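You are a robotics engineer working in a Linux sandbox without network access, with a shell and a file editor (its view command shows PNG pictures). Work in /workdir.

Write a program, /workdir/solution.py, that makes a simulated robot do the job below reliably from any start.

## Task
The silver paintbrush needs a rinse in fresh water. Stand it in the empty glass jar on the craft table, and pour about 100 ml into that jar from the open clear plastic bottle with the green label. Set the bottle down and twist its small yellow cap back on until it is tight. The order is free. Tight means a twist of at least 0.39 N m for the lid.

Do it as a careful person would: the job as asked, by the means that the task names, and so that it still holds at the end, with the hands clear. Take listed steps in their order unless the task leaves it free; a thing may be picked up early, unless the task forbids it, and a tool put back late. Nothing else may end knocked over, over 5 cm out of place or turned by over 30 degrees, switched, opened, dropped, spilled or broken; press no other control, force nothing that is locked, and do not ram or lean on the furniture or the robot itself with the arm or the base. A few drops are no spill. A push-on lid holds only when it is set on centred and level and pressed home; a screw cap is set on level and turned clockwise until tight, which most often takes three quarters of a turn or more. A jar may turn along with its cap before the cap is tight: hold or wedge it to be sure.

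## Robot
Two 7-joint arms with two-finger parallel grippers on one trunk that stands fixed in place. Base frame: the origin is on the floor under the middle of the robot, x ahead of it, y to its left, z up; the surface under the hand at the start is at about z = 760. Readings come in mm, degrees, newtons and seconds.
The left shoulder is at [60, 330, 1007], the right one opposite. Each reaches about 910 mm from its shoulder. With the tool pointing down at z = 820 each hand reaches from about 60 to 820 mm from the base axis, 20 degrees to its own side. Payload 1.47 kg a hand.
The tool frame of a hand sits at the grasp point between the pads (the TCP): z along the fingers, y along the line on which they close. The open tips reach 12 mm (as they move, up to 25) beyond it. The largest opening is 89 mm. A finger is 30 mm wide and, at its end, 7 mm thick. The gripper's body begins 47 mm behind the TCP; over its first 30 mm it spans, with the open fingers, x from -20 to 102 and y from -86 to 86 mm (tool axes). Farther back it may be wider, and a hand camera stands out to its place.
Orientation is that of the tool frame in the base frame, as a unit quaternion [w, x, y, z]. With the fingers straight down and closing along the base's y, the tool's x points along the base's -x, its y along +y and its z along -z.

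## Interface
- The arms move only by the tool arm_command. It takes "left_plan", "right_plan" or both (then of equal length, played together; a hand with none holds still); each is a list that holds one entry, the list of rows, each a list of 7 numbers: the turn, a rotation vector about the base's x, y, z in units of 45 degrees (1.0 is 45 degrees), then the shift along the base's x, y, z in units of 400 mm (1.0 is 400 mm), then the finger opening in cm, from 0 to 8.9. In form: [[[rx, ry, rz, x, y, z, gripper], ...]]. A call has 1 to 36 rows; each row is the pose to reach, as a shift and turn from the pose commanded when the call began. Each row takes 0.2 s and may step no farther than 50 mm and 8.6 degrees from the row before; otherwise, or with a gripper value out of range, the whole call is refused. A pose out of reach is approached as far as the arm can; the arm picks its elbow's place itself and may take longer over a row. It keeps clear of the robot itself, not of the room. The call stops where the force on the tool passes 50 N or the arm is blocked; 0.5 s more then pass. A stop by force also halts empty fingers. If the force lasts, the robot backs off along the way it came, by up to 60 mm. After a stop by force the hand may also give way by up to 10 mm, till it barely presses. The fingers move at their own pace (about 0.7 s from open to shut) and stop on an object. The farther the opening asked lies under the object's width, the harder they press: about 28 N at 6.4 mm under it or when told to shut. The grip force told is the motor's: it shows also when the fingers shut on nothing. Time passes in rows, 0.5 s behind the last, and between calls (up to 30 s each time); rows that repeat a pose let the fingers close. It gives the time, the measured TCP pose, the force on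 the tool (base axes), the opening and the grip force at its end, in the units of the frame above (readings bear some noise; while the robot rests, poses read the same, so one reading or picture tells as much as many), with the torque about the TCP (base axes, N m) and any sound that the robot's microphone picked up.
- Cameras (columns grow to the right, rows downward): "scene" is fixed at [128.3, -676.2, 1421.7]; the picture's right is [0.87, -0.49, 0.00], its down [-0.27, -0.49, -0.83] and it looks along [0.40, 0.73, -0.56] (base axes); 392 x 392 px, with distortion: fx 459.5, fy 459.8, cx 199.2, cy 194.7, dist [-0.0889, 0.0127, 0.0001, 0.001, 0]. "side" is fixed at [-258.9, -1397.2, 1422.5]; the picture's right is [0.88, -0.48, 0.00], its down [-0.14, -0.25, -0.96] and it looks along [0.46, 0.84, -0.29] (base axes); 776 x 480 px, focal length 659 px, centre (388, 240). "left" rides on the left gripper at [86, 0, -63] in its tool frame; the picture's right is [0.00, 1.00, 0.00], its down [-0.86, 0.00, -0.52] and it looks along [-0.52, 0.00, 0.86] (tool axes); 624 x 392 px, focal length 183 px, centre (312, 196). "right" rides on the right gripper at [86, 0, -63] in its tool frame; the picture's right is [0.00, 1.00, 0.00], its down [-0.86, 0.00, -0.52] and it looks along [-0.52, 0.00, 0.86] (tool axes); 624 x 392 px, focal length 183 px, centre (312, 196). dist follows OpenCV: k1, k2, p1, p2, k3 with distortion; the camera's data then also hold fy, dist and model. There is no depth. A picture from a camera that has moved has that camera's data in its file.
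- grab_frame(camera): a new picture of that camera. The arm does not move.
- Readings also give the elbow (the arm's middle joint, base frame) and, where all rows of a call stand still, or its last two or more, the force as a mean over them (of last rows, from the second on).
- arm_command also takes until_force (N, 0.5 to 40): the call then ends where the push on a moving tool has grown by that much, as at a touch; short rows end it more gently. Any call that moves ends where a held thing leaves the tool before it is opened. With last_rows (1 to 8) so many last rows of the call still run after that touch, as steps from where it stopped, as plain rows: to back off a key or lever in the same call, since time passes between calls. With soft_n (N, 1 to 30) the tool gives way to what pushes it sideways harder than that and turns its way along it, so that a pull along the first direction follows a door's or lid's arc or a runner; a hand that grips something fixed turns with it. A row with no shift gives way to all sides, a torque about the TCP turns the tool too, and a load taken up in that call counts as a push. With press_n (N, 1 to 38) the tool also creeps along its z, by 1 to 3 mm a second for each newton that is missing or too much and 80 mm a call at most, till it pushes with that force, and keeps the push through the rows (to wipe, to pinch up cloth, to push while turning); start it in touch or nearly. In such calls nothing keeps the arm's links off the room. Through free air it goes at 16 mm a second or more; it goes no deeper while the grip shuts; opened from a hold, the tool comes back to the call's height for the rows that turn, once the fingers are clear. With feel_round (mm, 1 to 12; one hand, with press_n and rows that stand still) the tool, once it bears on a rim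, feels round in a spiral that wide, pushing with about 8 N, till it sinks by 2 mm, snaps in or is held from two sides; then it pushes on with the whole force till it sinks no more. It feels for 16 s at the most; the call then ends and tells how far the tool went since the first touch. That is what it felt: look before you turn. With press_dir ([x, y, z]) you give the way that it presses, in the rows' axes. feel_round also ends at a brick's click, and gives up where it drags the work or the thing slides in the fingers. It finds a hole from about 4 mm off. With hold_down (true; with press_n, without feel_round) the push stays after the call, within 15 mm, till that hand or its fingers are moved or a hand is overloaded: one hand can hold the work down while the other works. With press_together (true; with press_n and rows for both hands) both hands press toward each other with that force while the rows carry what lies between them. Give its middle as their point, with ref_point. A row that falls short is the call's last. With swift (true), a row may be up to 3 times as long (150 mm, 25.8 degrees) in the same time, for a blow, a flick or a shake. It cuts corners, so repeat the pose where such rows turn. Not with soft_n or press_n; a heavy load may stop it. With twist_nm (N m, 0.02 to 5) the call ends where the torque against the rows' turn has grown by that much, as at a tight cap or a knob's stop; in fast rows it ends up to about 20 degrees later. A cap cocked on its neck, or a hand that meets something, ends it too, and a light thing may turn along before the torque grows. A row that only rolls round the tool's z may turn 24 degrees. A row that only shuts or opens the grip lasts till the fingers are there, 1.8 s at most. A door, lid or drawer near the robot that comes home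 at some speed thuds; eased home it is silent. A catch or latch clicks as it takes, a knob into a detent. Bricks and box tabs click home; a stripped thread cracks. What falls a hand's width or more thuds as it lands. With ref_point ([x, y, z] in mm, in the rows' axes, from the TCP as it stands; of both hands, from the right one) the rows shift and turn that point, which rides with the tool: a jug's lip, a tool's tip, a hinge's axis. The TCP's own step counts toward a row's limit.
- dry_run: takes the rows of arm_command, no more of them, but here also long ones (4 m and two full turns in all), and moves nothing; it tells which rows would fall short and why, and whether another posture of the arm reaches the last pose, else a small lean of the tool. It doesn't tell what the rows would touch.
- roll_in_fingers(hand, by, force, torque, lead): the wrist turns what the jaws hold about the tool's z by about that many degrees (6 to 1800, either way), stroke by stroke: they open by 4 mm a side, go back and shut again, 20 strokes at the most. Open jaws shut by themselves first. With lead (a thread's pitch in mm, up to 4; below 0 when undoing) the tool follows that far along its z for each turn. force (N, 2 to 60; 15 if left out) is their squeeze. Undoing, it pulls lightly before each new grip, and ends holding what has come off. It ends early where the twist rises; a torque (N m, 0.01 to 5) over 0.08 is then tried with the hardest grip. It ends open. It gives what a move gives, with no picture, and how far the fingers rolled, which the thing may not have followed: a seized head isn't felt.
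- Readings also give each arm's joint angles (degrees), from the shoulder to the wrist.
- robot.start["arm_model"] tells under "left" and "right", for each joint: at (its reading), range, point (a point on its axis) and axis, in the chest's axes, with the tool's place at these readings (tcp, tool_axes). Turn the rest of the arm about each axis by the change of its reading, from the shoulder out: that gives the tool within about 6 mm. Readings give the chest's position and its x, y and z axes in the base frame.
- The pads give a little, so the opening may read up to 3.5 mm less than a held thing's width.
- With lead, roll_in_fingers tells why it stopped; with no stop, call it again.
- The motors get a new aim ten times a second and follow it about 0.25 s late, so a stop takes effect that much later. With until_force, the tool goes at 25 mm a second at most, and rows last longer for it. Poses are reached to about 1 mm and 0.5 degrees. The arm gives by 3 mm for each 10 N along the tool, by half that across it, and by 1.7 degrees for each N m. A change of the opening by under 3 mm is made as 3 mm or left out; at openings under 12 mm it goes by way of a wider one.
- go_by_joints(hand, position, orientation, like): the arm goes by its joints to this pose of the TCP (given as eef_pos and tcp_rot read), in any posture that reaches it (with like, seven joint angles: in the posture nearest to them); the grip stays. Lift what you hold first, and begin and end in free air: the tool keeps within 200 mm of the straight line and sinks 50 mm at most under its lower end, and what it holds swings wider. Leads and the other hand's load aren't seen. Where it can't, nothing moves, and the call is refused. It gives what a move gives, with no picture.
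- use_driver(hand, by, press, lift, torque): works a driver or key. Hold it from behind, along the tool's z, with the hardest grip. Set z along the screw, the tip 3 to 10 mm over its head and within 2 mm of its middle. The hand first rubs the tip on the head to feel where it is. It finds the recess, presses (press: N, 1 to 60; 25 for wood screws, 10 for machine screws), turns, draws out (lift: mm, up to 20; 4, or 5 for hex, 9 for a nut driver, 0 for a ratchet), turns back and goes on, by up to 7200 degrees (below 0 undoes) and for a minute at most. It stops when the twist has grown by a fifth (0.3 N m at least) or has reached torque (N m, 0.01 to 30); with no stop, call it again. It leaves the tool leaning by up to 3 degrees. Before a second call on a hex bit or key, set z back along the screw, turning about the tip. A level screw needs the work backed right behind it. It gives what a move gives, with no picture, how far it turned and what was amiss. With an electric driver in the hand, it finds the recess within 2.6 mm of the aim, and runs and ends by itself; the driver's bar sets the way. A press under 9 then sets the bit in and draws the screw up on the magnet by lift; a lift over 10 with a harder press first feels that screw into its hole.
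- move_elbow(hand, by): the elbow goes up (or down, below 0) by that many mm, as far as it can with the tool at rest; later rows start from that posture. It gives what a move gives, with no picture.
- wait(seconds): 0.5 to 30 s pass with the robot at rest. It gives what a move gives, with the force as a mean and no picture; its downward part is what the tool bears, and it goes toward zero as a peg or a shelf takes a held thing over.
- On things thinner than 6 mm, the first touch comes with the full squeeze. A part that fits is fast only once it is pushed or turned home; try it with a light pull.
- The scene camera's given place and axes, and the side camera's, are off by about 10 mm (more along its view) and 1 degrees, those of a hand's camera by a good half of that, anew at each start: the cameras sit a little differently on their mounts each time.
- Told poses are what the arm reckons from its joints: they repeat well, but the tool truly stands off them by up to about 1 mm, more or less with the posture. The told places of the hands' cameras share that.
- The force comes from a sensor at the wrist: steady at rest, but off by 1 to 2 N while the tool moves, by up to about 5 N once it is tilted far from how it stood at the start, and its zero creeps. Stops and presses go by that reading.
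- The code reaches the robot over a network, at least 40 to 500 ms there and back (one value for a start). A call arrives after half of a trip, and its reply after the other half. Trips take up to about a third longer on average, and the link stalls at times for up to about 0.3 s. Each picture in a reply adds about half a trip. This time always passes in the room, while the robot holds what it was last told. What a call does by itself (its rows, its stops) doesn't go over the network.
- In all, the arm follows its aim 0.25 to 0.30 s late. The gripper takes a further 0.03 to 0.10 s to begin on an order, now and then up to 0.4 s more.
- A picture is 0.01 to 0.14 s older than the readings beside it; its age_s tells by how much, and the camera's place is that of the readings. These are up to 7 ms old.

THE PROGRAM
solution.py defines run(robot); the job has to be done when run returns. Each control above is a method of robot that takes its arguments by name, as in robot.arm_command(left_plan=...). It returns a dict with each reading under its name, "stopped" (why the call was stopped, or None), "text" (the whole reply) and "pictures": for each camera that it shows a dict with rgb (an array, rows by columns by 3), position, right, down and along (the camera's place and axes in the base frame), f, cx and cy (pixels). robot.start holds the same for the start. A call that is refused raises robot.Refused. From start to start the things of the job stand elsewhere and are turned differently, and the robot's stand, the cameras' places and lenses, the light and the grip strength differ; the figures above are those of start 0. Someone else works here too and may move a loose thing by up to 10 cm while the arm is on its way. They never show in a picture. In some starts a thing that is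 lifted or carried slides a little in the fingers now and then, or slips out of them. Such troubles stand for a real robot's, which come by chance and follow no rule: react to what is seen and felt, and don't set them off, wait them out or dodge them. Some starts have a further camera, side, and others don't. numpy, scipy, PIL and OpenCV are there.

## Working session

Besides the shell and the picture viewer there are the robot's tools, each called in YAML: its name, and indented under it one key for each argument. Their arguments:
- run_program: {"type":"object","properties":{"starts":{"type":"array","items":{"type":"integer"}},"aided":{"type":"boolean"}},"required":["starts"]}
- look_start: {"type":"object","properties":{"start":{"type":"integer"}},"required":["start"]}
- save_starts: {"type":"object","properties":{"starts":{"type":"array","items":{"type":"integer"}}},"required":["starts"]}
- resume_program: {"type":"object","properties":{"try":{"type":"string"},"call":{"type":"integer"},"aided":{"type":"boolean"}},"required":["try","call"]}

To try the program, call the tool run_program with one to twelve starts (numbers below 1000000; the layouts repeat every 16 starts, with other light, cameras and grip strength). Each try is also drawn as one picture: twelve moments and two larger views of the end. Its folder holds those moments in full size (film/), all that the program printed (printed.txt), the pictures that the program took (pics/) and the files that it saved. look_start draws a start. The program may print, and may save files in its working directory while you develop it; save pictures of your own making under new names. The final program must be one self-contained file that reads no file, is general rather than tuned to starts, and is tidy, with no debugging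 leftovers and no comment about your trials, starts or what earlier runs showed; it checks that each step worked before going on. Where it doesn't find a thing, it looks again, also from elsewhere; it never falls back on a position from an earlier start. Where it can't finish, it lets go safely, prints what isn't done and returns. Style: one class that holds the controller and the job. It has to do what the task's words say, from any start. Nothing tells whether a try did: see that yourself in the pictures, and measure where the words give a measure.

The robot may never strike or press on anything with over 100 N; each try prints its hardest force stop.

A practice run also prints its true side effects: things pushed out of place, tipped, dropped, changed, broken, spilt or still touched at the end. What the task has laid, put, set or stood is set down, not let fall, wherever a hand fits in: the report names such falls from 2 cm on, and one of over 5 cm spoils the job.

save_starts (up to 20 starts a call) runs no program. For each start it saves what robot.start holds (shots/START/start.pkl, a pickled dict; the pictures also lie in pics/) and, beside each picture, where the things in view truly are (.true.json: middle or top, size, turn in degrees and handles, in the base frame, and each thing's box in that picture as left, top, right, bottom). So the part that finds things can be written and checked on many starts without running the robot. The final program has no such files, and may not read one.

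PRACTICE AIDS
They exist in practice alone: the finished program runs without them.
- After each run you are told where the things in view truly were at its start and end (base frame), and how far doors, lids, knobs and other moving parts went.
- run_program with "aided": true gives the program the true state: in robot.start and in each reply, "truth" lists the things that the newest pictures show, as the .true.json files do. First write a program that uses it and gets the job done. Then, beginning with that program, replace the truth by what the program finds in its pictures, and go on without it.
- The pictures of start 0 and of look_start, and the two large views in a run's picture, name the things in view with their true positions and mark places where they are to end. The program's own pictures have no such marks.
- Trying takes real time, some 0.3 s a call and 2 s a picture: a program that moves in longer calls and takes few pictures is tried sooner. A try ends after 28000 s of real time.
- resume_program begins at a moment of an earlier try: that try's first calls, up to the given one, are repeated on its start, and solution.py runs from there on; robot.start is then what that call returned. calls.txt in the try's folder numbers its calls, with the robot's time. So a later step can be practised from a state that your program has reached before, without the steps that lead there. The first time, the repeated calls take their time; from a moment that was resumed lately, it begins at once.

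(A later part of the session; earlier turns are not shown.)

run_program:
  starts: [0,1,8,9,10,11,12,13,14,15,16,17]
  aided: true

```text
start 0: the program ran to its end; ended at 476 s after 359 calls; force stops 0; side effects: none; picture: runs/009_start0/film.png
truly, at the start (base frame, mm): round paintbrush middle [626.0, -52.0, 777.0], turned 90.0 degrees; rinse jar top [324.0, -156.0, 765.0], turned -31.0 degrees; water bottle middle [421.0, -47.0, 866.0], turned -77.0 degrees; rinsing jar middle [324.0, -156.0, 810.0], turned -31.0 degrees; lid middle [350.0, 70.0, 766.0], turned -90.0 degrees
truly, at the end (base frame, mm): round paintbrush middle [631.0, -52.0, 777.0], turned 90.0 degrees; rinse jar top [324.0, -156.0, 765.0], turned -31.0 degrees; water bottle middle [426.0, -51.0, 866.0], turned -74.0 degrees; rinsing jar middle [324.0, -156.0, 810.0], turned -31.0 degrees; balloon card middle [596.0, -38.0, 760.0], turned -90.0 degrees; white paint pan middle [626.0, 37.0, 774.0], turned -60.0 degrees; berry ink pad lid middle [788.0, -145.0, 773.0], turned -95.0 degrees; purple paint pan middle [662.0, 58.0, 774.0], turned -60.0 degrees; berry ink pad middle [788.0, -145.0, 768.0], turned -95.0 degrees; black ink pad lid middle [790.0, -40.0, 773.0], turned -86.0 degrees; black ink pad middle [790.0, -40.0, 768.0], turned -86.0 degrees; black paint pan middle [598.0, 85.0, 774.0], turned -60.0 degrees; sky blue paint pan middle [699.0, 79.0, 774.0], turned -60.0 degrees; indigo paint pan middle [635.0, 106.0, 774.0], turned -60.0 degrees; lagoon ink pad lid middle [792.0, -250.0, 773.0], turned -87.0 degrees; lagoon ink pad middle [792.0, -250.0, 768.0], turned -87.0 degrees

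start 1: the program ran to its end; ended at 509 s after 359 calls; force stops 0; side effects: none; picture: runs/009_start1/film.png
truly, at the start (base frame, mm): round paintbrush middle [676.0, -2.0, 777.0], turned 90.0 degrees; rinse jar top [341.0, -227.0, 765.0], turned -159.0 degrees; water bottle middle [497.0, -54.0, 866.0], turned -122.0 degrees; rinsing jar middle [341.0, -227.0, 810.0], turned -159.0 degrees; lid middle [400.0, 120.0, 766.0], turned -90.0 degrees; rust paint pan middle [594.0, 230.0, 774.0], turned -60.0 degrees; ochre paint pan middle [567.0, 278.0, 773.0], turned -60.0 degrees; sepia paint pan middle [621.0, 183.0, 774.0], turned -60.0 degrees; black paint pan middle [648.0, 135.0, 774.0], turned -60.0 degrees
truly, at the end (base frame, mm): round paintbrush middle [672.0, 3.0, 778.0], turned 90.0 degrees; rinse jar top [341.0, -227.0, 765.0], turned -159.0 degrees; water bottle middle [511.0, -52.0, 866.0], turned -120.0 degrees; rinsing jar middle [341.0, -227.0, 810.0], turned -159.0 degrees; balloon card middle [646.0, 12.0, 760.0], turned -90.0 degrees; white paint pan middle [676.0, 87.0, 774.0], turned -60.0 degrees; purple paint pan middle [712.0, 108.0, 774.0], turned -60.0 degrees; berry ink pad lid middle [838.0, -95.0, 773.0], turned -95.0 degrees; berry ink pad middle [838.0, -95.0, 768.0], turned -95.0 degrees; black ink pad lid middle [840.0, 10.0, 773.0], turned -86.0 degrees; black ink pad middle [840.0, 10.0, 768.0], turned -86.0 degrees; black paint pan middle [648.0, 135.0, 774.0], turned -60.0 degrees; sky blue paint pan middle [749.0, 129.0, 774.0], turned -60.0 degrees; indigo paint pan middle [685.0, 156.0, 774.0], turned -60.0 degrees; lagoon ink pad lid middle [842.0, -200.0, 773.0], turned -87.0 degrees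; lagoon ink pad middle [842.0, -200.0, 768.0], turned -87.0 degrees

start 8: the program ran to its end; ended at 442 s after 357 calls; force stops 0; side effects: none; picture: runs/009_start8/film.png
truly, at the start (base frame, mm): round paintbrush middle [626.0, 48.0, 777.0], turned 90.0 degrees; rinse jar top [359.0, -322.0, 765.0], turned 80.0 degrees; water bottle middle [396.0, 290.0, 866.0], turned -25.0 degrees; rinsing jar middle [359.0, -322.0, 810.0], turned 80.0 degrees; lid middle [350.0, 170.0, 766.0], turned -90.0 degrees
truly, at the end (base frame, mm): round paintbrush middle [625.0, 53.0, 778.0], turned 90.0 degrees; rinse jar top [359.0, -322.0, 765.0], turned 80.0 degrees; water bottle middle [397.0, 294.0, 866.0], turned -30.0 degrees; rinsing jar middle [359.0, -322.0, 810.0], turned 80.0 degrees; balloon card middle [596.0, 62.0, 760.0], turned -90.0 degrees; white paint pan middle [626.0, 137.0, 774.0], turned -60.0 degrees; purple paint pan middle [662.0, 158.0, 774.0], turned -60.0 degrees; berry ink pad lid middle [788.0, -45.0, 773.0], turned -95.0 degrees; berry ink pad middle [788.0, -45.0, 768.0], turned -95.0 degrees; black ink pad lid middle [790.0, 60.0, 773.0], turned -86.0 degrees; black ink pad middle [790.0, 60.0, 768.0], turned -86.0 degrees; black paint pan middle [598.0, 185.0, 774.0], turned -60.0 degrees; sky blue paint pan middle [699.0, 179.0, 774.0], turned -60.0 degrees; indigo paint pan middle [635.0, 206.0, 774.0], turned -60.0 degrees; lagoon ink pad lid middle [792.0, -150.0, 773.0], turned -87.0 degrees; lagoon ink pad middle [792.0, -150.0, 768.0], turned -87.0 degrees

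start 9: the program ran to its end; ended at 526 s after 323 calls; force stops 0; side effects: none; picture: runs/009_start9/film.png
truly, at the start (base frame, mm): round paintbrush middle [626.0, 49.0, 777.0], turned 90.0 degrees; rinse jar top [257.0, -64.0, 765.0], turned -158.0 degrees; water bottle middle [555.0, -40.0, 866.0], turned 97.0 degrees; rinsing jar middle [257.0, -64.0, 810.0], turned -158.0 degrees; lid middle [350.0, 170.0, 766.0], turned -90.0 degrees; sepia paint pan middle [571.0, 233.0, 774.0], turned -60.0 degrees; black paint pan middle [598.0, 185.0, 774.0], turned -60.0 degrees; rust paint pan middle [544.0, 280.0, 774.0], turned -60.0 degrees; balloon card middle [596.0, 62.0, 760.0], turned -90.0 degrees; white paint pan middle [626.0, 137.0, 774.0], turned -60.0 degrees; ochre paint pan middle [517.0, 328.0, 773.0], turned -60.0 degrees
truly, at the end (base frame, mm): round paintbrush middle [626.0, 48.0, 777.0], turned 90.0 degrees; rinse jar top [257.0, -64.0, 765.0], turned -158.0 degrees; water bottle middle [562.0, -49.0, 866.0], turned 105.0 degrees; rinsing jar middle [257.0, -64.0, 810.0], turned -158.0 degrees; balloon card middle [596.0, 62.0, 760.0], turned -90.0 degrees; white paint pan middle [626.0, 137.0, 774.0], turned -60.0 degrees; purple paint pan middle [662.0, 158.0, 774.0], turned -60.0 degrees; berry ink pad lid middle [788.0, -45.0, 773.0], turned -95.0 degrees; black ink pad lid middle [790.0, 60.0, 773.0], turned -86.0 degrees; berry ink pad middle [788.0, -45.0, 768.0], turned -95.0 degrees; black ink pad middle [790.0, 60.0, 768.0], turned -86.0 degrees; black paint pan middle [598.0, 185.0, 774.0], turned -60.0 degrees; sky blue paint pan middle [699.0, 179.0, 774.0], turned -60.0 degrees; indigo paint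 pan middle [635.0, 206.0, 774.0], turned -60.0 degrees; rose paint pan middle [735.0, 200.0, 774.0], turned -60.0 degrees; lagoon ink pad lid middle [792.0, -150.0, 773.0], turned -87.0 degrees

start 10: the program ran to its end; ended at 576 s after 353 calls; force stops 0; side effects: none; picture: runs/009_start10/film.png
truly, at the start (base frame, mm): round paintbrush middle [626.0, 49.0, 777.0], turned 90.0 degrees; rinse jar top [367.0, -314.0, 765.0], turned 159.0 degrees; water bottle middle [241.0, -31.0, 866.0], turned 141.0 degrees; rinsing jar middle [367.0, -314.0, 810.0], turned 159.0 degrees; lid middle [350.0, 170.0, 766.0], turned -90.0 degrees
truly, at the end (base frame, mm): round paintbrush middle [629.0, 49.0, 777.0], turned 90.0 degrees; rinse jar top [367.0, -314.0, 765.0], turned 159.0 degrees; water bottle middle [238.0, -29.0, 866.0], turned 137.0 degrees; rinsing jar middle [367.0, -314.0, 810.0], turned 159.0 degrees; balloon card middle [596.0, 62.0, 760.0], turned -90.0 degrees; white paint pan middle [626.0, 137.0, 774.0], turned -60.0 degrees; purple paint pan middle [662.0, 158.0, 774.0], turned -60.0 degrees; berry ink pad lid middle [788.0, -45.0, 773.0], turned -95.0 degrees; berry ink pad middle [788.0, -45.0, 768.0], turned -95.0 degrees; black ink pad lid middle [790.0, 60.0, 773.0], turned -86.0 degrees; black ink pad middle [790.0, 60.0, 768.0], turned -86.0 degrees; black paint pan middle [598.0, 185.0, 774.0], turned -60.0 degrees; sky blue paint pan middle [699.0, 179.0, 774.0], turned -60.0 degrees; indigo paint pan middle [635.0, 206.0, 774.0], turned -60.0 degrees; lagoon ink pad lid middle [792.0, -150.0, 773.0], turned -87.0 degrees; lagoon ink pad middle [792.0, -150.0, 768.0], turned -87.0 degrees

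start 11: the program ran to its end; ended at 446 s after 353 calls; force stops 0; side effects: none; picture: runs/009_start11/film.png
truly, at the start (base frame, mm): round paintbrush middle [676.0, -2.0, 777.0], turned 90.0 degrees; rinse jar top [321.0, 46.0, 765.0], turned -3.0 degrees; water bottle middle [550.0, -83.0, 866.0], turned 16.0 degrees; rinsing jar middle [321.0, 46.0, 810.0], turned -3.0 degrees; lid middle [400.0, 120.0, 766.0], turned -90.0 degrees; ochre paint pan middle [567.0, 278.0, 773.0], turned -60.0 degrees; rust paint pan middle [594.0, 230.0, 774.0], turned -60.0 degrees; sepia paint pan middle [621.0, 183.0, 774.0], turned -60.0 degrees; cobalt paint pan middle [604.0, 299.0, 773.0], turned -60.0 degrees; violet paint pan middle [631.0, 251.0, 774.0], turned -60.0 degrees
truly, at the end (base frame, mm): round paintbrush middle [676.0, -2.0, 777.0], turned 90.0 degrees; rinse jar top [321.0, 46.0, 765.0], turned -3.0 degrees; water bottle middle [553.0, -83.0, 866.0], turned 17.0 degrees; rinsing jar middle [321.0, 46.0, 810.0], turned -3.0 degrees; balloon card middle [646.0, 12.0, 760.0], turned -90.0 degrees; white paint pan middle [676.0, 87.0, 774.0], turned -60.0 degrees; berry ink pad lid middle [838.0, -95.0, 773.0], turned -95.0 degrees; berry ink pad middle [838.0, -95.0, 768.0], turned -95.0 degrees; purple paint pan middle [712.0, 108.0, 774.0], turned -60.0 degrees; black ink pad lid middle [840.0, 10.0, 773.0], turned -86.0 degrees; black ink pad middle [840.0, 10.0, 768.0], turned -86.0 degrees; black paint pan middle [648.0, 135.0, 774.0], turned -60.0 degrees; sky blue paint pan middle [749.0, 129.0, 774.0], turned -60.0 degrees; indigo paint pan middle [685.0, 156.0, 774.0], turned -60.0 degrees; lagoon ink pad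 lid middle [842.0, -200.0, 773.0], turned -87.0 degrees; lagoon ink pad middle [842.0, -200.0, 768.0], turned -87.0 degrees

start 12: the program ran to its end; ended at 519 s after 357 calls; force stops 0; side effects: none; picture: runs/009_start12/film.png
truly, at the start (base frame, mm): round paintbrush middle [676.0, 48.0, 777.0], turned 90.0 degrees; rinse jar top [430.0, -322.0, 765.0], turned 2.0 degrees; water bottle middle [521.0, -70.0, 866.0], turned 153.0 degrees; rinsing jar middle [430.0, -322.0, 810.0], turned 2.0 degrees; lid middle [400.0, 170.0, 766.0], turned -90.0 degrees; balloon card middle [646.0, 62.0, 760.0], turned -90.0 degrees; sepia paint pan middle [621.0, 233.0, 774.0], turned -60.0 degrees; black paint pan middle [648.0, 185.0, 774.0], turned -60.0 degrees; rust paint pan middle [594.0, 280.0, 774.0], turned -60.0 degrees; white paint pan middle [676.0, 137.0, 774.0], turned -60.0 degrees
truly, at the end (base frame, mm): round paintbrush middle [681.0, 48.0, 777.0], turned 89.0 degrees; rinse jar top [430.0, -322.0, 765.0], turned 2.0 degrees; water bottle middle [524.0, -74.0, 866.0], turned 165.0 degrees; rinsing jar middle [430.0, -322.0, 810.0], turned 2.0 degrees; balloon card middle [646.0, 62.0, 760.0], turned -90.0 degrees; white paint pan middle [676.0, 137.0, 774.0], turned -60.0 degrees; berry ink pad lid middle [838.0, -45.0, 773.0], turned -95.0 degrees; berry ink pad middle [838.0, -45.0, 768.0], turned -95.0 degrees; purple paint pan middle [712.0, 158.0, 774.0], turned -60.0 degrees; black ink pad lid middle [840.0, 60.0, 773.0], turned -86.0 degrees; black ink pad middle [840.0, 60.0, 768.0], turned -86.0 degrees; black paint pan middle [648.0, 185.0, 774.0], turned -60.0 degrees; sky blue paint pan middle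 [749.0, 179.0, 774.0], turned -60.0 degrees; lagoon ink pad lid middle [842.0, -150.0, 773.0], turned -87.0 degrees; indigo paint pan middle [685.0, 206.0, 774.0], turned -60.0 degrees; lagoon ink pad middle [842.0, -150.0, 768.0], turned -87.0 degrees

start 13: the program ran to its end; ended at 442 s after 363 calls; force stops 0; side effects: none; picture: runs/009_start13/film.png
truly, at the start (base frame, mm): round paintbrush middle [676.0, -52.0, 777.0], turned 90.0 degrees; rinse jar top [334.0, -322.0, 765.0], turned -14.0 degrees; water bottle middle [298.0, -31.0, 866.0], turned 85.0 degrees; rinsing jar middle [334.0, -322.0, 810.0], turned -14.0 degrees; lid middle [400.0, 70.0, 766.0], turned -90.0 degrees; sepia paint pan middle [621.0, 133.0, 774.0], turned -60.0 degrees; rust paint pan middle [594.0, 180.0, 774.0], turned -60.0 degrees; black paint pan middle [648.0, 85.0, 774.0], turned -60.0 degrees; ochre paint pan middle [567.0, 228.0, 773.0], turned -60.0 degrees; navy paint pan middle [658.0, 153.0, 774.0], turned -60.0 degrees; white paint pan middle [676.0, 37.0, 774.0], turned -60.0 degrees; violet paint pan middle [631.0, 201.0, 774.0], turned -60.0 degrees
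truly, at the end (base frame, mm): round paintbrush middle [676.0, -48.0, 778.0], turned 90.0 degrees; rinse jar top [324.0, -322.0, 765.0], turned -10.0 degrees; water bottle middle [290.0, -22.0, 866.0], turned 90.0 degrees; rinsing jar middle [324.0, -322.0, 810.0], turned -10.0 degrees; balloon card middle [646.0, -38.0, 760.0], turned -90.0 degrees; white paint pan middle [676.0, 37.0, 774.0], turned -60.0 degrees; purple paint pan middle [712.0, 58.0, 774.0], turned -60.0 degrees; berry ink pad lid middle [838.0, -145.0, 773.0], turned -95.0 degrees; berry ink pad middle [838.0, -145.0, 768.0], turned -95.0 degrees; black ink pad lid middle [840.0, -40.0, 773.0], turned -86.0 degrees; black ink pad middle [840.0, -40.0, 768.0], turned -86.0 degrees; black paint pan middle [648.0, 85.0, 774.0], turned -60.0 degrees; sky blue paint pan middle [749.0, 79.0, 774.0], turned -60.0 degrees; indigo paint pan middle [685.0, 106.0, 774.0], turned -60.0 degrees; lagoon ink pad lid middle [842.0, -250.0, 773.0], turned -87.0 degrees; lagoon ink pad middle [842.0, -250.0, 768.0], turned -87.0 degrees

start 14: the program ran to its end; ended at 481 s after 369 calls; force stops 0; side effects: none; picture: runs/009_start14/film.png
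truly, at the start (base frame, mm): round paintbrush middle [626.0, -52.0, 777.0], turned 90.0 degrees; rinse jar top [320.0, -340.0, 765.0], turned -84.0 degrees; water bottle middle [328.0, 3.0, 866.0], turned -76.0 degrees; rinsing jar middle [320.0, -340.0, 810.0], turned -84.0 degrees; lid middle [350.0, 70.0, 766.0], turned -90.0 degrees
truly, at the end (base frame, mm): round paintbrush middle [626.0, -48.0, 778.0], turned 90.0 degrees; rinse jar top [315.0, -337.0, 765.0], turned -77.0 degrees; water bottle middle [322.0, 14.0, 866.0], turned -75.0 degrees; rinsing jar middle [315.0, -337.0, 810.0], turned -77.0 degrees; balloon card middle [596.0, -38.0, 760.0], turned -90.0 degrees; white paint pan middle [626.0, 37.0, 774.0], turned -60.0 degrees; purple paint pan middle [662.0, 58.0, 774.0], turned -60.0 degrees; berry ink pad lid middle [788.0, -145.0, 773.0], turned -95.0 degrees; berry ink pad middle [788.0, -145.0, 768.0], turned -95.0 degrees; black ink pad lid middle [790.0, -40.0, 773.0], turned -86.0 degrees; black ink pad middle [790.0, -40.0, 768.0], turned -86.0 degrees; black paint pan middle [598.0, 85.0, 774.0], turned -60.0 degrees; sky blue paint pan middle [699.0, 79.0, 774.0], turned -60.0 degrees; indigo paint pan middle [635.0, 106.0, 774.0], turned -60.0 degrees; lagoon ink pad lid middle [792.0, -250.0, 773.0], turned -87.0 degrees; lagoon ink pad middle [792.0, -250.0, 768.0], turned -87.0 degrees

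start 15: the program ran to its end; ended at 360 s after 263 calls; force stops 0; side effects: none; picture: runs/009_start15/film.png
truly, at the start (base frame, mm): round paintbrush middle [626.0, 48.0, 777.0], turned 90.0 degrees; rinse jar top [327.0, 72.0, 765.0], turned -132.0 degrees; water bottle middle [540.0, -38.0, 866.0], turned 27.0 degrees; rinsing jar middle [327.0, 72.0, 810.0], turned -132.0 degrees; lid middle [350.0, 170.0, 766.0], turned -90.0 degrees; blank card middle [595.0, -285.0, 762.0], turned -92.0 degrees
truly, at the end (base frame, mm): round paintbrush middle [626.0, 48.0, 777.0], turned 90.0 degrees; rinse jar top [327.0, 72.0, 765.0], turned -132.0 degrees; water bottle middle [550.0, -36.0, 866.0], turned 30.0 degrees; rinsing jar middle [327.0, 72.0, 810.0], turned -132.0 degrees; balloon card middle [596.0, 62.0, 760.0], turned -90.0 degrees; white paint pan middle [626.0, 137.0, 774.0], turned -60.0 degrees; berry ink pad lid middle [788.0, -45.0, 773.0], turned -95.0 degrees; berry ink pad middle [788.0, -45.0, 768.0], turned -95.0 degrees; black ink pad lid middle [790.0, 60.0, 773.0], turned -86.0 degrees; purple paint pan middle [662.0, 158.0, 774.0], turned -60.0 degrees; black ink pad middle [790.0, 60.0, 768.0], turned -86.0 degrees; lagoon ink pad lid middle [792.0, -150.0, 773.0], turned -87.0 degrees; black paint pan middle [598.0, 185.0, 774.0], turned -60.0 degrees; sky blue paint pan middle [699.0, 179.0, 774.0], turned -60.0 degrees; lagoon ink pad middle [792.0, -150.0, 768.0], turned -87.0 degrees; indigo paint pan middle [635.0, 206.0, 774.0], turned -60.0 degrees

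start 16: the program ran to its end; ended at 474 s after 339 calls; force stops 0; side effects: none; picture: runs/009_start16/film.png
truly, at the start (base frame, mm): round paintbrush middle [626.0, -52.0, 777.0], turned 90.0 degrees; rinse jar top [324.0, -156.0, 765.0], turned -31.0 degrees; water bottle middle [421.0, -47.0, 866.0], turned -77.0 degrees; rinsing jar middle [324.0, -156.0, 810.0], turned -31.0 degrees; lid middle [350.0, 70.0, 766.0], turned -90.0 degrees; rust paint pan middle [544.0, 180.0, 774.0], turned -60.0 degrees; ochre paint pan middle [517.0, 228.0, 773.0], turned -60.0 degrees; sepia paint pan middle [571.0, 133.0, 774.0], turned -60.0 degrees
truly, at the end (base frame, mm): round paintbrush middle [627.0, -51.0, 777.0], turned 90.0 degrees; rinse jar top [324.0, -156.0, 765.0], turned -31.0 degrees; water bottle middle [424.0, -53.0, 866.0], turned -75.0 degrees; rinsing jar middle [324.0, -156.0, 810.0], turned -31.0 degrees; balloon card middle [596.0, -38.0, 760.0], turned -90.0 degrees; white paint pan middle [625.0, 37.0, 774.0], turned -60.0 degrees; purple paint pan middle [662.0, 58.0, 774.0], turned -60.0 degrees; berry ink pad lid middle [788.0, -145.0, 773.0], turned -95.0 degrees; berry ink pad middle [788.0, -145.0, 768.0], turned -95.0 degrees; black ink pad lid middle [790.0, -40.0, 773.0], turned -86.0 degrees; black ink pad middle [790.0, -40.0, 768.0], turned -86.0 degrees; black paint pan middle [598.0, 85.0, 774.0], turned -60.0 degrees; sky blue paint pan middle [699.0, 79.0, 774.0], turned -60.0 degrees; indigo paint pan middle [635.0, 106.0, 774.0], turned -60.0 degrees; lagoon ink pad lid middle [792.0, -250.0, 773.0], turned -87.0 degrees; lagoon ink pad middle [792.0, -250.0, 768.0], turned -87.0 degrees

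start 17: the program ran to its end; ended at 522 s after 330 calls; force stops 0; side effects: none; picture: runs/009_start17/film.png
truly, at the start (base frame, mm): round paintbrush middle [676.0, -2.0, 777.0], turned 90.0 degrees; rinse jar top [341.0, -227.0, 765.0], turned -159.0 degrees; water bottle middle [497.0, -54.0, 866.0], turned -122.0 degrees; rinsing jar middle [341.0, -227.0, 810.0], turned -159.0 degrees; lid middle [400.0, 120.0, 766.0], turned -90.0 degrees
truly, at the end (base frame, mm): round paintbrush middle [671.0, -1.0, 778.0], turned 90.0 degrees; rinse jar top [341.0, -227.0, 765.0], turned -159.0 degrees; water bottle middle [499.0, -57.0, 866.0], turned -129.0 degrees; rinsing jar middle [341.0, -227.0, 810.0], turned -159.0 degrees; balloon card middle [646.0, 12.0, 760.0], turned -90.0 degrees; white paint pan middle [676.0, 87.0, 774.0], turned -60.0 degrees; purple paint pan middle [712.0, 108.0, 774.0], turned -60.0 degrees; berry ink pad lid middle [838.0, -95.0, 773.0], turned -95.0 degrees; berry ink pad middle [838.0, -95.0, 768.0], turned -95.0 degrees; black ink pad lid middle [840.0, 10.0, 773.0], turned -86.0 degrees; black ink pad middle [840.0, 10.0, 768.0], turned -86.0 degrees; black paint pan middle [648.0, 135.0, 774.0], turned -60.0 degrees; sky blue paint pan middle [749.0, 129.0, 774.0], turned -60.0 degrees; indigo paint pan middle [685.0, 156.0, 774.0], turned -60.0 degrees; lagoon ink pad lid middle [842.0, -200.0, 773.0], turned -87.0 degrees; lagoon ink pad middle [842.0, -200.0, 768.0], turned -87.0 degrees
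```

```bash
cd /workdir; for d in $(ls -d runs/009*); do echo == $d $(grep -c CARRY $d/out.txt); grep -E 'EVENT|MOVED' $d/out.txt | cut -c1-190 | head -20; done
```

```text
== runs/009_start0 12
EVENT bottle 1 side t 9.5 z 150 [-6.8 -0.2 -0.6] tilt 2 yaw -75.0 w 58.4 27.4 F [-0.3, -0.8, -3.7] [402.0, -164.0, 1010.0]
EVENT bottle 1 side t 12.5 z 150 [-5.7  0.  -1.1] tilt 4 yaw -75.0 w 58.4 28.1 F [-0.8, -1.1, -2.7] [413.0, -83.0, 1005.0]
MOVED bottle 4.47213595499958
EVENT bottle 2 up t 3.3 z 90 [-2.6 -0.1 -0.6] tilt 1 yaw -75.0 w 58.4 27.2 F [-0.5, -1.0, -3.7] [423.0, -50.0, 953.0]
EVENT cap 0 lower t 21.0 z 120 [-0.2 -0.2 -4.2] tilt 0 yaw -94.0 w 30.8 28.4 F [-0.7, 0.1, 0.1] [350.0, 70.0, 891.0]
EVENT cap 3 up t 6.6 z 180 [-0.  -0.7 -3.9] tilt 0 yaw -94.0 w 30.8 27.9 F [-0.2, -0.3, -0.1] [350.0, 70.0, 950.0]
EVENT brush 3 up t 3.2 z 90 [ 0.5 -0.7 -0.3] tilt 16 yaw 90.0 w 8.5 27.8 F [0.1, 0.1, -0.6] [631.0, -52.0, 868.0]
== runs/009_start1 12
EVENT bottle 0 side t 10.9 z 150 [-3.6  0.1 -0. ] tilt 1 yaw -120.0 w 58.3 26.5 F [-0.5, 0.4, -4.4] [452.0, 58.0, 1012.0]
EVENT bottle 1 up t 2.5 z 31 [-26.9  -0.2  -0.8] tilt 7 yaw -120.0 w 58.3 27.8 F [-0.4, -0.5, -4.5] [495.0, -55.0, 870.0]
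EVENT bottle 1 side t 10.1 z 149 [-3.5  0.3  0.1] tilt 7 yaw -119.0 w 58.3 27.5 F [-0.7, -0.5, -4.5] [479.0, -18.0, 985.0]
MOVED bottle 9.219544457292887
EVENT bottle 3 up t 2.4 z 60 [-4.2  0.1  0.2] tilt 1 yaw -120.0 w 58.3 27.5 F [-0.7, 0.0, -4.2] [508.0, -52.0, 923.0]
EVENT bottle 3 side t 15.1 z 150 [-4.1 -0.4 -0.2] tilt 2 yaw -120.0 w 58.3 28.1 F [-0.3, 0.1, -4.5] [507.0, -52.0, 1009.0]
EVENT cap 2 side t 17.8 z 240 [-2.5 -1.2 69.6] tilt 11 yaw -105.0 w 28.3 1.5 F [0.0, -0.1, -0.2] [398.0, 118.0, 937.0]
EVENT cap 2 lower t 18.5 z 237 [ -4.2  -5.1 166.8] tilt 177 yaw -169.0 w 0.0 20.1 F [0.1, -0.1, -0.1] [392.0, 116.0, 767.0]
EVENT fell {'name': 'lid', 'centre': [392.0, 116.0, 766.0], 'size': [32.0, 32.0, 13.0], 'yaw': -169.0, 'tilt': 180, 'foot_top_z': [760.0, 773.0]}
EVENT brush 0 side t 11.1 z 224 [ 0.1 -0.   0.3] tilt 18 yaw 90.0 w 8.4 27.9 F [0.2, 0.1, 0.0] [639.0, -21.0, 1002.0]
EVENT brush 0 lower t 19.5 z 195 [-0.  -0.3 -0.6] tilt 21 yaw 90.0 w 8.4 27.9 F [0.0, 0.2, -0.2] [674.0, -2.0, 973.0]
MOVED brush 18.27606984369543
EVENT brush 3 side t 16.4 z 229 [ 0.6  0.1 -0.9] tilt 19 yaw 90.0 w 8.4 27.9 F [-0.1, 0.2, 0.3] [637.0, -20.0, 1008.0]
== runs/009_start10 12
== runs/009_start11 12
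== runs/009_start12 12
EVENT bottle 1 up t 4.7 z 119 [-3.5  0.9 -0.6] tilt 1 yaw 165.0 w 58.8 25.2 F [-1.4, 5.3, -1.0] [521.0, -70.0, 982.0]
EVENT bottle 3 side t 13.2 z 149 [-5.7  0.4 -0.7] tilt 2 yaw 165.0 w 58.4 27.7 F [-1.2, 5.4, -0.5] [494.0, -99.0, 1010.0]
EVENT cap 2 lower t 24.0 z 90 [-162.3  -11.2   85.5] tilt 169 yaw 24.0 w 0.0 22.0 F [0.2, 0.3, -0.1] [309.0, 35.0, 771.0]
EVENT fell {'name': 'lid', 'centre': [304.0, 28.0, 766.0], 'size': [32.0, 32.0, 13.0], 'yaw': 25.0, 'tilt': 180, 'foot_top_z': [760.0, 773.0]}
EVENT cap 3 down t 28.6 z 0 [ 0.1 -0.9  0.1] tilt 180 yaw 17.0 w 30.8 28.1 F [0.1, 0.0, 0.2] [304.0, 29.0, 767.0]
EVENT brush 0 down t 30.9 z -1 [ 0.5  0.3 -0.1] tilt 12 yaw 90.0 w 8.8 27.8 F [-0.4, -0.9, -0.4] [677.0, 48.0, 778.0]
== runs/009_start13 12
EVENT bottle 1 side t 12.2 z 150 [-4.2  0.3 -1. ] tilt 2 yaw 89.0 w 58.4 27.5 F [0.7, -0.3, -4.0] [299.0, -32.0, 1012.0]
EVENT bottle 1 lower t 13.4 z 120 [-6.6 -0.3 -0.6] tilt 4 yaw 90.0 w 58.4 26.5 F [0.5, -0.2, -3.5] [300.0, -33.0, 976.0]
MOVED bottle 4.242640687119285
EVENT bottle 2 side t 8.5 z 149 [-3.4 -0.6 -1.2] tilt 1 yaw 90.0 w 58.4 27.4 F [0.6, 0.0, -3.7] [358.0, -131.0, 1012.0]
EVENT bottle 3 up t 1.6 z 30 [-27.7  -0.8  -1.6] tilt 6 yaw 90.0 w 58.4 27.0 F [0.3, -0.3, -3.5] [297.0, -31.0, 868.0]
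EVENT bottle 3 side t 13.0 z 150 [-5.4  0.9  0.4] tilt 6 yaw 90.0 w 58.4 27.5 F [0.0, -0.2, -3.3] [298.0, -31.0, 984.0]
EVENT cap 0 up t 5.9 z 180 [-0.6 -0.4 -3.6] tilt 0 yaw -85.0 w 31.1 27.4 F [-0.2, -0.1, 0.2] [400.0, 70.0, 951.0]
EVENT cap 0 up t 6.9 z 210 [ 0.3 -0.2 -6.2] tilt 1 yaw -84.0 w 31.1 28.2 F [-0.3, 0.1, 0.2] [400.0, 70.0, 987.0]
EVENT cap 0 lower t 20.9 z 60 [ 0.1  0.  -4.2] tilt 1 yaw -84.0 w 30.8 27.8 F [0.0, -0.2, 0.1] [401.0, 70.0, 841.0]
EVENT cap 0 down t 24.1 z -1 [-0.3 -0.4 -2.5] tilt 1 yaw -84.0 w 30.8 27.5 F [-0.2, -0.2, 0.1] [400.0, 70.0, 783.0]
EVENT cap 1 up t 6.8 z 210 [-0.5  0.4 -3.1] tilt 1 yaw -85.0 w 31.1 27.9 F [-0.1, -0.1, -0.2] [401.0, 71.0, 980.0]
EVENT cap 1 lower t 16.2 z 209 [ 0.1 -1.2 -4.6] tilt 0 yaw -84.0 w 31.1 28.0 F [0.0, -0.2, -0.1] [400.0, 71.0, 985.0]
EVENT cap 2 lower t 21.0 z 60 [ 0.4  0.7 -4.8] tilt 0 yaw -84.0 w 31.1 27.8 F [0.0, -0.3, 0.2] [401.0, 70.0, 834.0]
EVENT brush 0 side t 9.3 z 240 [ 0.8 -0.4 -0.1] tilt 11 yaw 90.0 w 8.8 28.0 F [-0.1, 0.4, -0.2] [638.0, -65.0, 1017.0]
EVENT brush 0 side t 12.9 z 241 [ 0.3 -0.3 -0.3] tilt 16 yaw 90.0 w 8.4 28.1 F [-0.2, 0.0, 0.1] [601.0, -78.0, 1019.0]
EVENT brush 0 lower t 21.3 z 60 [0.4 0.3 0.1] tilt 21 yaw 90.0 w 8.4 27.4 F [0.0, -0.2, 0.2] [676.0, -52.0, 838.0]
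MOVED brush 20.41604522708969
MOVED brush 3.6099382832436624
== runs/009_start14 12
EVENT bottle 1 up t 5.4 z 150 [-7.   0.2 -1.4] tilt 3 yaw -75.0 w 58.3 27.3 F [-0.5, -0.4, -3.5] [329.0, 2.0, 1010.0]
MOVED bottle 3.605551275463989
EVENT bottle 2 up t 4.3 z 120 [-5.  -0.5 -1.2] tilt 2 yaw -75.0 w 58.3 27.3 F [-0.3, -0.8, -3.5] [326.0, 5.0, 982.0]
EVENT bottle 2 lower t 15.5 z 90 [-6.4  0.2 -0.9] tilt 4 yaw -75.0 w 58.3 27.7 F [-0.6, -0.6, -3.9] [328.0, 4.0, 945.0]
MOVED bottle 4.47213595499958
EVENT bottle 3 up t 1.9 z 30 [-27.4  -0.1  -2.2] tilt 6 yaw -75.0 w 58.3 27.7 F [-0.4, -1.1, -3.4] [327.0, 5.0, 869.0]
EVENT brush 0 lower t 17.3 z 211 [ 0.2 -0.3  0. ] tilt 13 yaw 90.0 w 8.8 28.0 F [-0.1, 0.2, -0.3] [626.0, -51.0, 988.0]
EVENT brush 1 up t 7.7 z 209 [ 0.1  0.3 -1. ] tilt 12 yaw 90.0 w 8.8 28.2 F [0.0, 0.0, -1.1] [626.0, -51.0, 987.0]
EVENT brush 2 side t 14.0 z 239 [-0.5  0.2 -0.4] tilt 14 yaw 90.0 w 8.8 28.2 F [-0.1, 0.3, -0.7] [553.0, -82.0, 1017.0]
EVENT brush 2 lower t 23.0 z 60 [ 1.1 -0.5 -0.3] tilt 17 yaw 90.0 w 8.5 27.3 F [0.1, 0.3, -0.7] [626.0, -51.0, 838.0]
MOVED brush 13.890640753239493
== runs/009_start15 9
EVENT bottle 0 side t 8.6 z 150 [-4.8  0.1 -0.9] tilt 2 yaw 30.0 w 58.8 26.3 F [1.0, 0.1, -2.7] [497.0, 30.0, 1011.0]
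EVENT bottle 0 side t 12.1 z 150 [-3.5 -0.5 -0.2] tilt 3 yaw 30.0 w 58.8 25.7 F [0.9, 0.7, -2.3] [496.0, 30.0, 1008.0]
MOVED bottle 3.1622776601683795
EVENT bottle 1 up t 3.7 z 89 [-3.6 -0.1  0.1] tilt 1 yaw 30.0 w 58.5 27.0 F [1.2, 0.1, -3.5] [542.0, -36.0, 952.0]
EVENT bottle 1 up t 5.7 z 120 [-3.   0.3 -0.4] tilt 2 yaw 30.0 w 58.5 26.4 F [1.3, 0.4, -2.6] [542.0, -37.0, 980.0]
EVENT bottle 2 up t 2.8 z 60 [-59.8   0.5  -0.3] tilt 6 yaw 29.0 w 58.8 26.6 F [1.0, 0.5, 0.2] [538.0, -39.0, 868.0]
EVENT bottle 2 side t 14.2 z 150 [-6.4 -0.6 -0.7] tilt 7 yaw 29.0 w 58.5 26.1 F [0.9, 0.5, -2.3] [516.0, -5.0, 952.0]
EVENT bottle 3 side t 10.2 z 150 [-4.9  0.3 -1.1] tilt 2 yaw 30.0 w 58.5 26.5 F [1.3, 0.9, -2.7] [480.0, 64.0, 1009.0]
EVENT bottle 3 side t 13.8 z 150 [-3.8 -0.1  0.3] tilt 3 yaw 30.0 w 58.5 26.5 F [0.9, 0.3, -2.7] [523.0, -3.0, 1005.0]
EVENT brush 0 up t 1.2 z 30 [14.6 -6.3 25.3] tilt 10 yaw 90.0 w 0.0 21.8 F [-0.7, -0.4, 0.4] [626.0, 48.0, 777.0]
EVENT fell {'name': 'round paintbrush', 'centre': [626.0, 48.0, 777.0], 'size': [213.0, 11.0, 11.0], 'yaw': 90.0, 'tilt': 10, 'foot_top_z': [756.0, 798.0]}
== runs/009_start16 12
EVENT bottle 0 down t 20.8 z 5 [-4.5  0.2 -1.1] tilt 2 yaw -76.0 w 58.5 27.2 F [0.4, 0.0, -2.7] [420.0, -46.0, 867.0]
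EVENT bottle 2 up t 2.2 z 60 [-2.3  0.8 -0.8] tilt 1 yaw -75.0 w 58.5 27.4 F [0.1, 0.0, -3.2] [421.0, -50.0, 924.0]
EVENT bottle 2 side t 14.4 z 150 [-5.6  0.6 -0.3] tilt 3 yaw -75.0 w 58.5 27.4 F [0.1, -0.2, -2.8] [421.0, -48.0, 1008.0]
MOVED bottle 3.605551275463989
EVENT cap 2 side t 14.9 z 240 [  5.4  -8.2 239.7] tilt 3 yaw -93.0 w 0.0 21.4 F [-0.5, 0.3, -0.2] [304.0, 149.0, 767.0]
EVENT fell {'name': 'lid', 'centre': [308.0, 145.0, 766.0], 'size': [32.0, 32.0, 13.0], 'yaw': -93.0, 'tilt': 0, 'foot_top_z': [760.0, 773.0]}
EVENT cap 3 up t 7.1 z 180 [ -0.1  -0.8 172.4] tilt 0 yaw -93.0 w 0.0 22.1 F [0.2, 0.1, -0.4] [308.0, 145.0, 774.0]
EVENT fell {'name': 'lid', 'centre': [308.0, 149.0, 766.0], 'size': [32.0, 32.0, 13.0], 'yaw': -93.0, 'tilt': 0, 'foot_top_z': [760.0, 773.0]}
EVENT brush 0 lower t 18.8 z 210 [ 0.  -0.7 -0.2] tilt 22 yaw 90.0 w 8.4 27.4 F [0.0, 0.4, 0.5] [626.0, -51.0, 988.0]
MOVED brush 59.16697617854198
EVENT brush 3 side t 13.4 z 239 [-0.6  0.5 -0.2] tilt 47 yaw 90.0 w 9.3 27.5 F [0.1, -0.1, 0.1] [519.0, -103.0, 1017.0]
== runs/009_start17 12
EVENT cap 0 side t 19.5 z 240 [-13.1 -15.3 240.1] tilt 180 yaw 77.0 w 0.0 22.5 F [0.1, -0.4, -0.6] [379.0, 113.0, 767.0]
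EVENT fell {'name': 'lid', 'centre': [379.0, 113.0, 766.0], 'size': [32.0, 32.0, 13.0], 'yaw': 77.0, 'tilt': 180, 'foot_top_z': [760.0, 773.0]}
EVENT cap 1 side t 13.4 z 240 [-11.3  10.8 229.3] tilt 111 yaw 56.0 w 0.0 20.4 F [0.2, -0.2, 0.2] [341.0, 165.0, 777.0]
EVENT fell {'name': 'lid', 'centre': [344.0, 180.0, 766.0], 'size': [32.0, 32.0, 13.0], 'yaw': 71.0, 'tilt': 180, 'foot_top_z': [760.0, 773.0]}
EVENT cap 2 side t 13.8 z 240 [  6.6  -4.5 240.6] tilt 180 yaw 81.0 w 0.0 8.0 F [0.0, -0.5, 0.2] [297.0, 255.0, 766.0]
EVENT fell {'name': 'lid', 'centre': [297.0, 255.0, 766.0], 'size': [32.0, 32.0, 13.0], 'yaw': 81.0, 'tilt': 180, 'foot_top_z': [760.0, 773.0]}
EVENT brush 0 side t 13.9 z 225 [ 1.1  1.1 -0.4] tilt 15 yaw 90.0 w 8.9 27.2 F [-0.2, 0.6, -0.1] [603.0, -40.0, 1002.0]
EVENT brush 2 side t 16.6 z 233 [ 0.3  0.4 -0.2] tilt 18 yaw 90.0 w 8.4 27.7 F [-0.4, 0.9, -0.2] [601.0, -40.0, 1011.0]
MOVED brush 16.520891813078993
== runs/009_start8 12
EVENT bottle 1 up t 1.6 z 32 [-30.3   0.1   3.7] tilt 0 yaw -29.0 w 58.5 28.0 F [1.5, -0.1, 1.5] [397.0, 291.0, 867.0]
EVENT bottle 3 up t 2.1 z 30 [-29.2   0.7   0.8] tilt 2 yaw -30.0 w 58.5 27.6 F [0.1, -0.5, -4.0] [398.0, 290.0, 867.0]
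EVENT cap 0 lower t 16.1 z 210 [ 0.4 -0.1 -2. ] tilt 0 yaw -97.0 w 31.2 28.4 F [-0.2, -0.1, 0.0] [349.0, 170.0, 980.0]
EVENT cap 2 lower t 17.2 z 180 [ 0.4  0.1 -4.2] tilt 0 yaw -98.0 w 31.2 27.0 F [-0.1, 0.4, -0.1] [349.0, 171.0, 951.0]
EVENT brush 0 side t 15.2 z 240 [-0.3  0.6 -0.5] tilt 16 yaw 90.0 w 8.3 28.3 F [0.3, 0.3, 0.4] [625.0, 49.0, 1018.0]
EVENT brush 1 lower t 16.2 z 210 [-0.5 -0.6  0.1] tilt 19 yaw 90.0 w 8.3 28.2 F [0.1, 0.2, 0.3] [625.0, 48.0, 988.0]
MOVED brush 16.71252407891777
== runs/009_start9 12
EVENT bottle 1 up t 2.0 z 31 [-30.    0.1   3. ] tilt 0 yaw 105.0 w 58.8 27.8 F [1.8, 0.3, 2.6] [555.0, -39.0, 867.0]
EVENT bottle 1 up t 5.2 z 60 [-27.3   0.    1.5] tilt 5 yaw 105.0 w 58.8 28.4 F [0.1, 0.1, -3.7] [554.0, -38.0, 868.0]
MOVED bottle 6.4031242374328485
EVENT bottle 3 up t 2.7 z 30 [-28.1   0.2   2.1] tilt 3 yaw 105.0 w 58.5 26.6 F [0.2, 0.4, -3.2] [559.0, -44.0, 868.0]
EVENT cap 0 up t 2.8 z 61 [-0.1 -3.3 61.3] tilt 0 yaw -100.0 w 5.1 3.0 F [0.0, -0.1, 0.1] [347.0, 170.0, 766.0]
EVENT cap 0 up t 4.2 z 91 [-0.6  0.6 30.6] tilt 0 yaw -100.0 w 0.0 23.1 F [-0.1, 0.2, 0.0] [347.0, 170.0, 766.0]
EVENT fell {'name': 'lid', 'centre': [347.0, 170.0, 766.0], 'size': [32.0, 32.0, 13.0], 'yaw': -100.0, 'tilt': 0, 'foot_top_z': [760.0, 773.0]}
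EVENT cap 1 side t 14.1 z 240 [ 72.7  22.9 227.9] tilt 56 yaw -58.0 w 0.0 16.6 F [0.2, 0.1, 0.1] [332.0, 291.0, 778.0]
EVENT fell {'name': 'lid', 'centre': [336.0, 298.0, 766.0], 'size': [32.0, 32.0, 13.0], 'yaw': -79.0, 'tilt': 0, 'foot_top_z': [760.0, 773.0]}
EVENT cap 2 up t 9.7 z 210 [  0.7  -0.3 134.6] tilt 23 yaw -75.0 w 29.7 2.1 F [0.6, 0.1, -0.2] [336.0, 299.0, 842.0]
EVENT cap 2 up t 10.6 z 214 [-37.8   1.2  80.2] tilt 0 yaw -76.0 w 0.0 22.1 F [0.1, 0.1, 0.2] [327.0, 262.0, 766.0]
EVENT fell {'name': 'lid', 'centre': [327.0, 262.0, 766.0], 'size': [32.0, 32.0, 13.0], 'yaw': -76.0, 'tilt': 0, 'foot_top_z': [760.0, 773.0]}
EVENT brush 0 side t 19.2 z 240 [-0.1  0.4  0. ] tilt 16 yaw 90.0 w 8.7 27.9 F [0.3, -0.4, 0.0] [596.0, 75.0, 1018.0]
EVENT brush 1 up t 8.2 z 180 [ 0.1 -0.5 -0.3] tilt 20 yaw 90.0 w 8.4 28.2 F [0.5, 0.2, -0.3] [625.0, 49.0, 958.0]
MOVED brush 18.564991550995686
```

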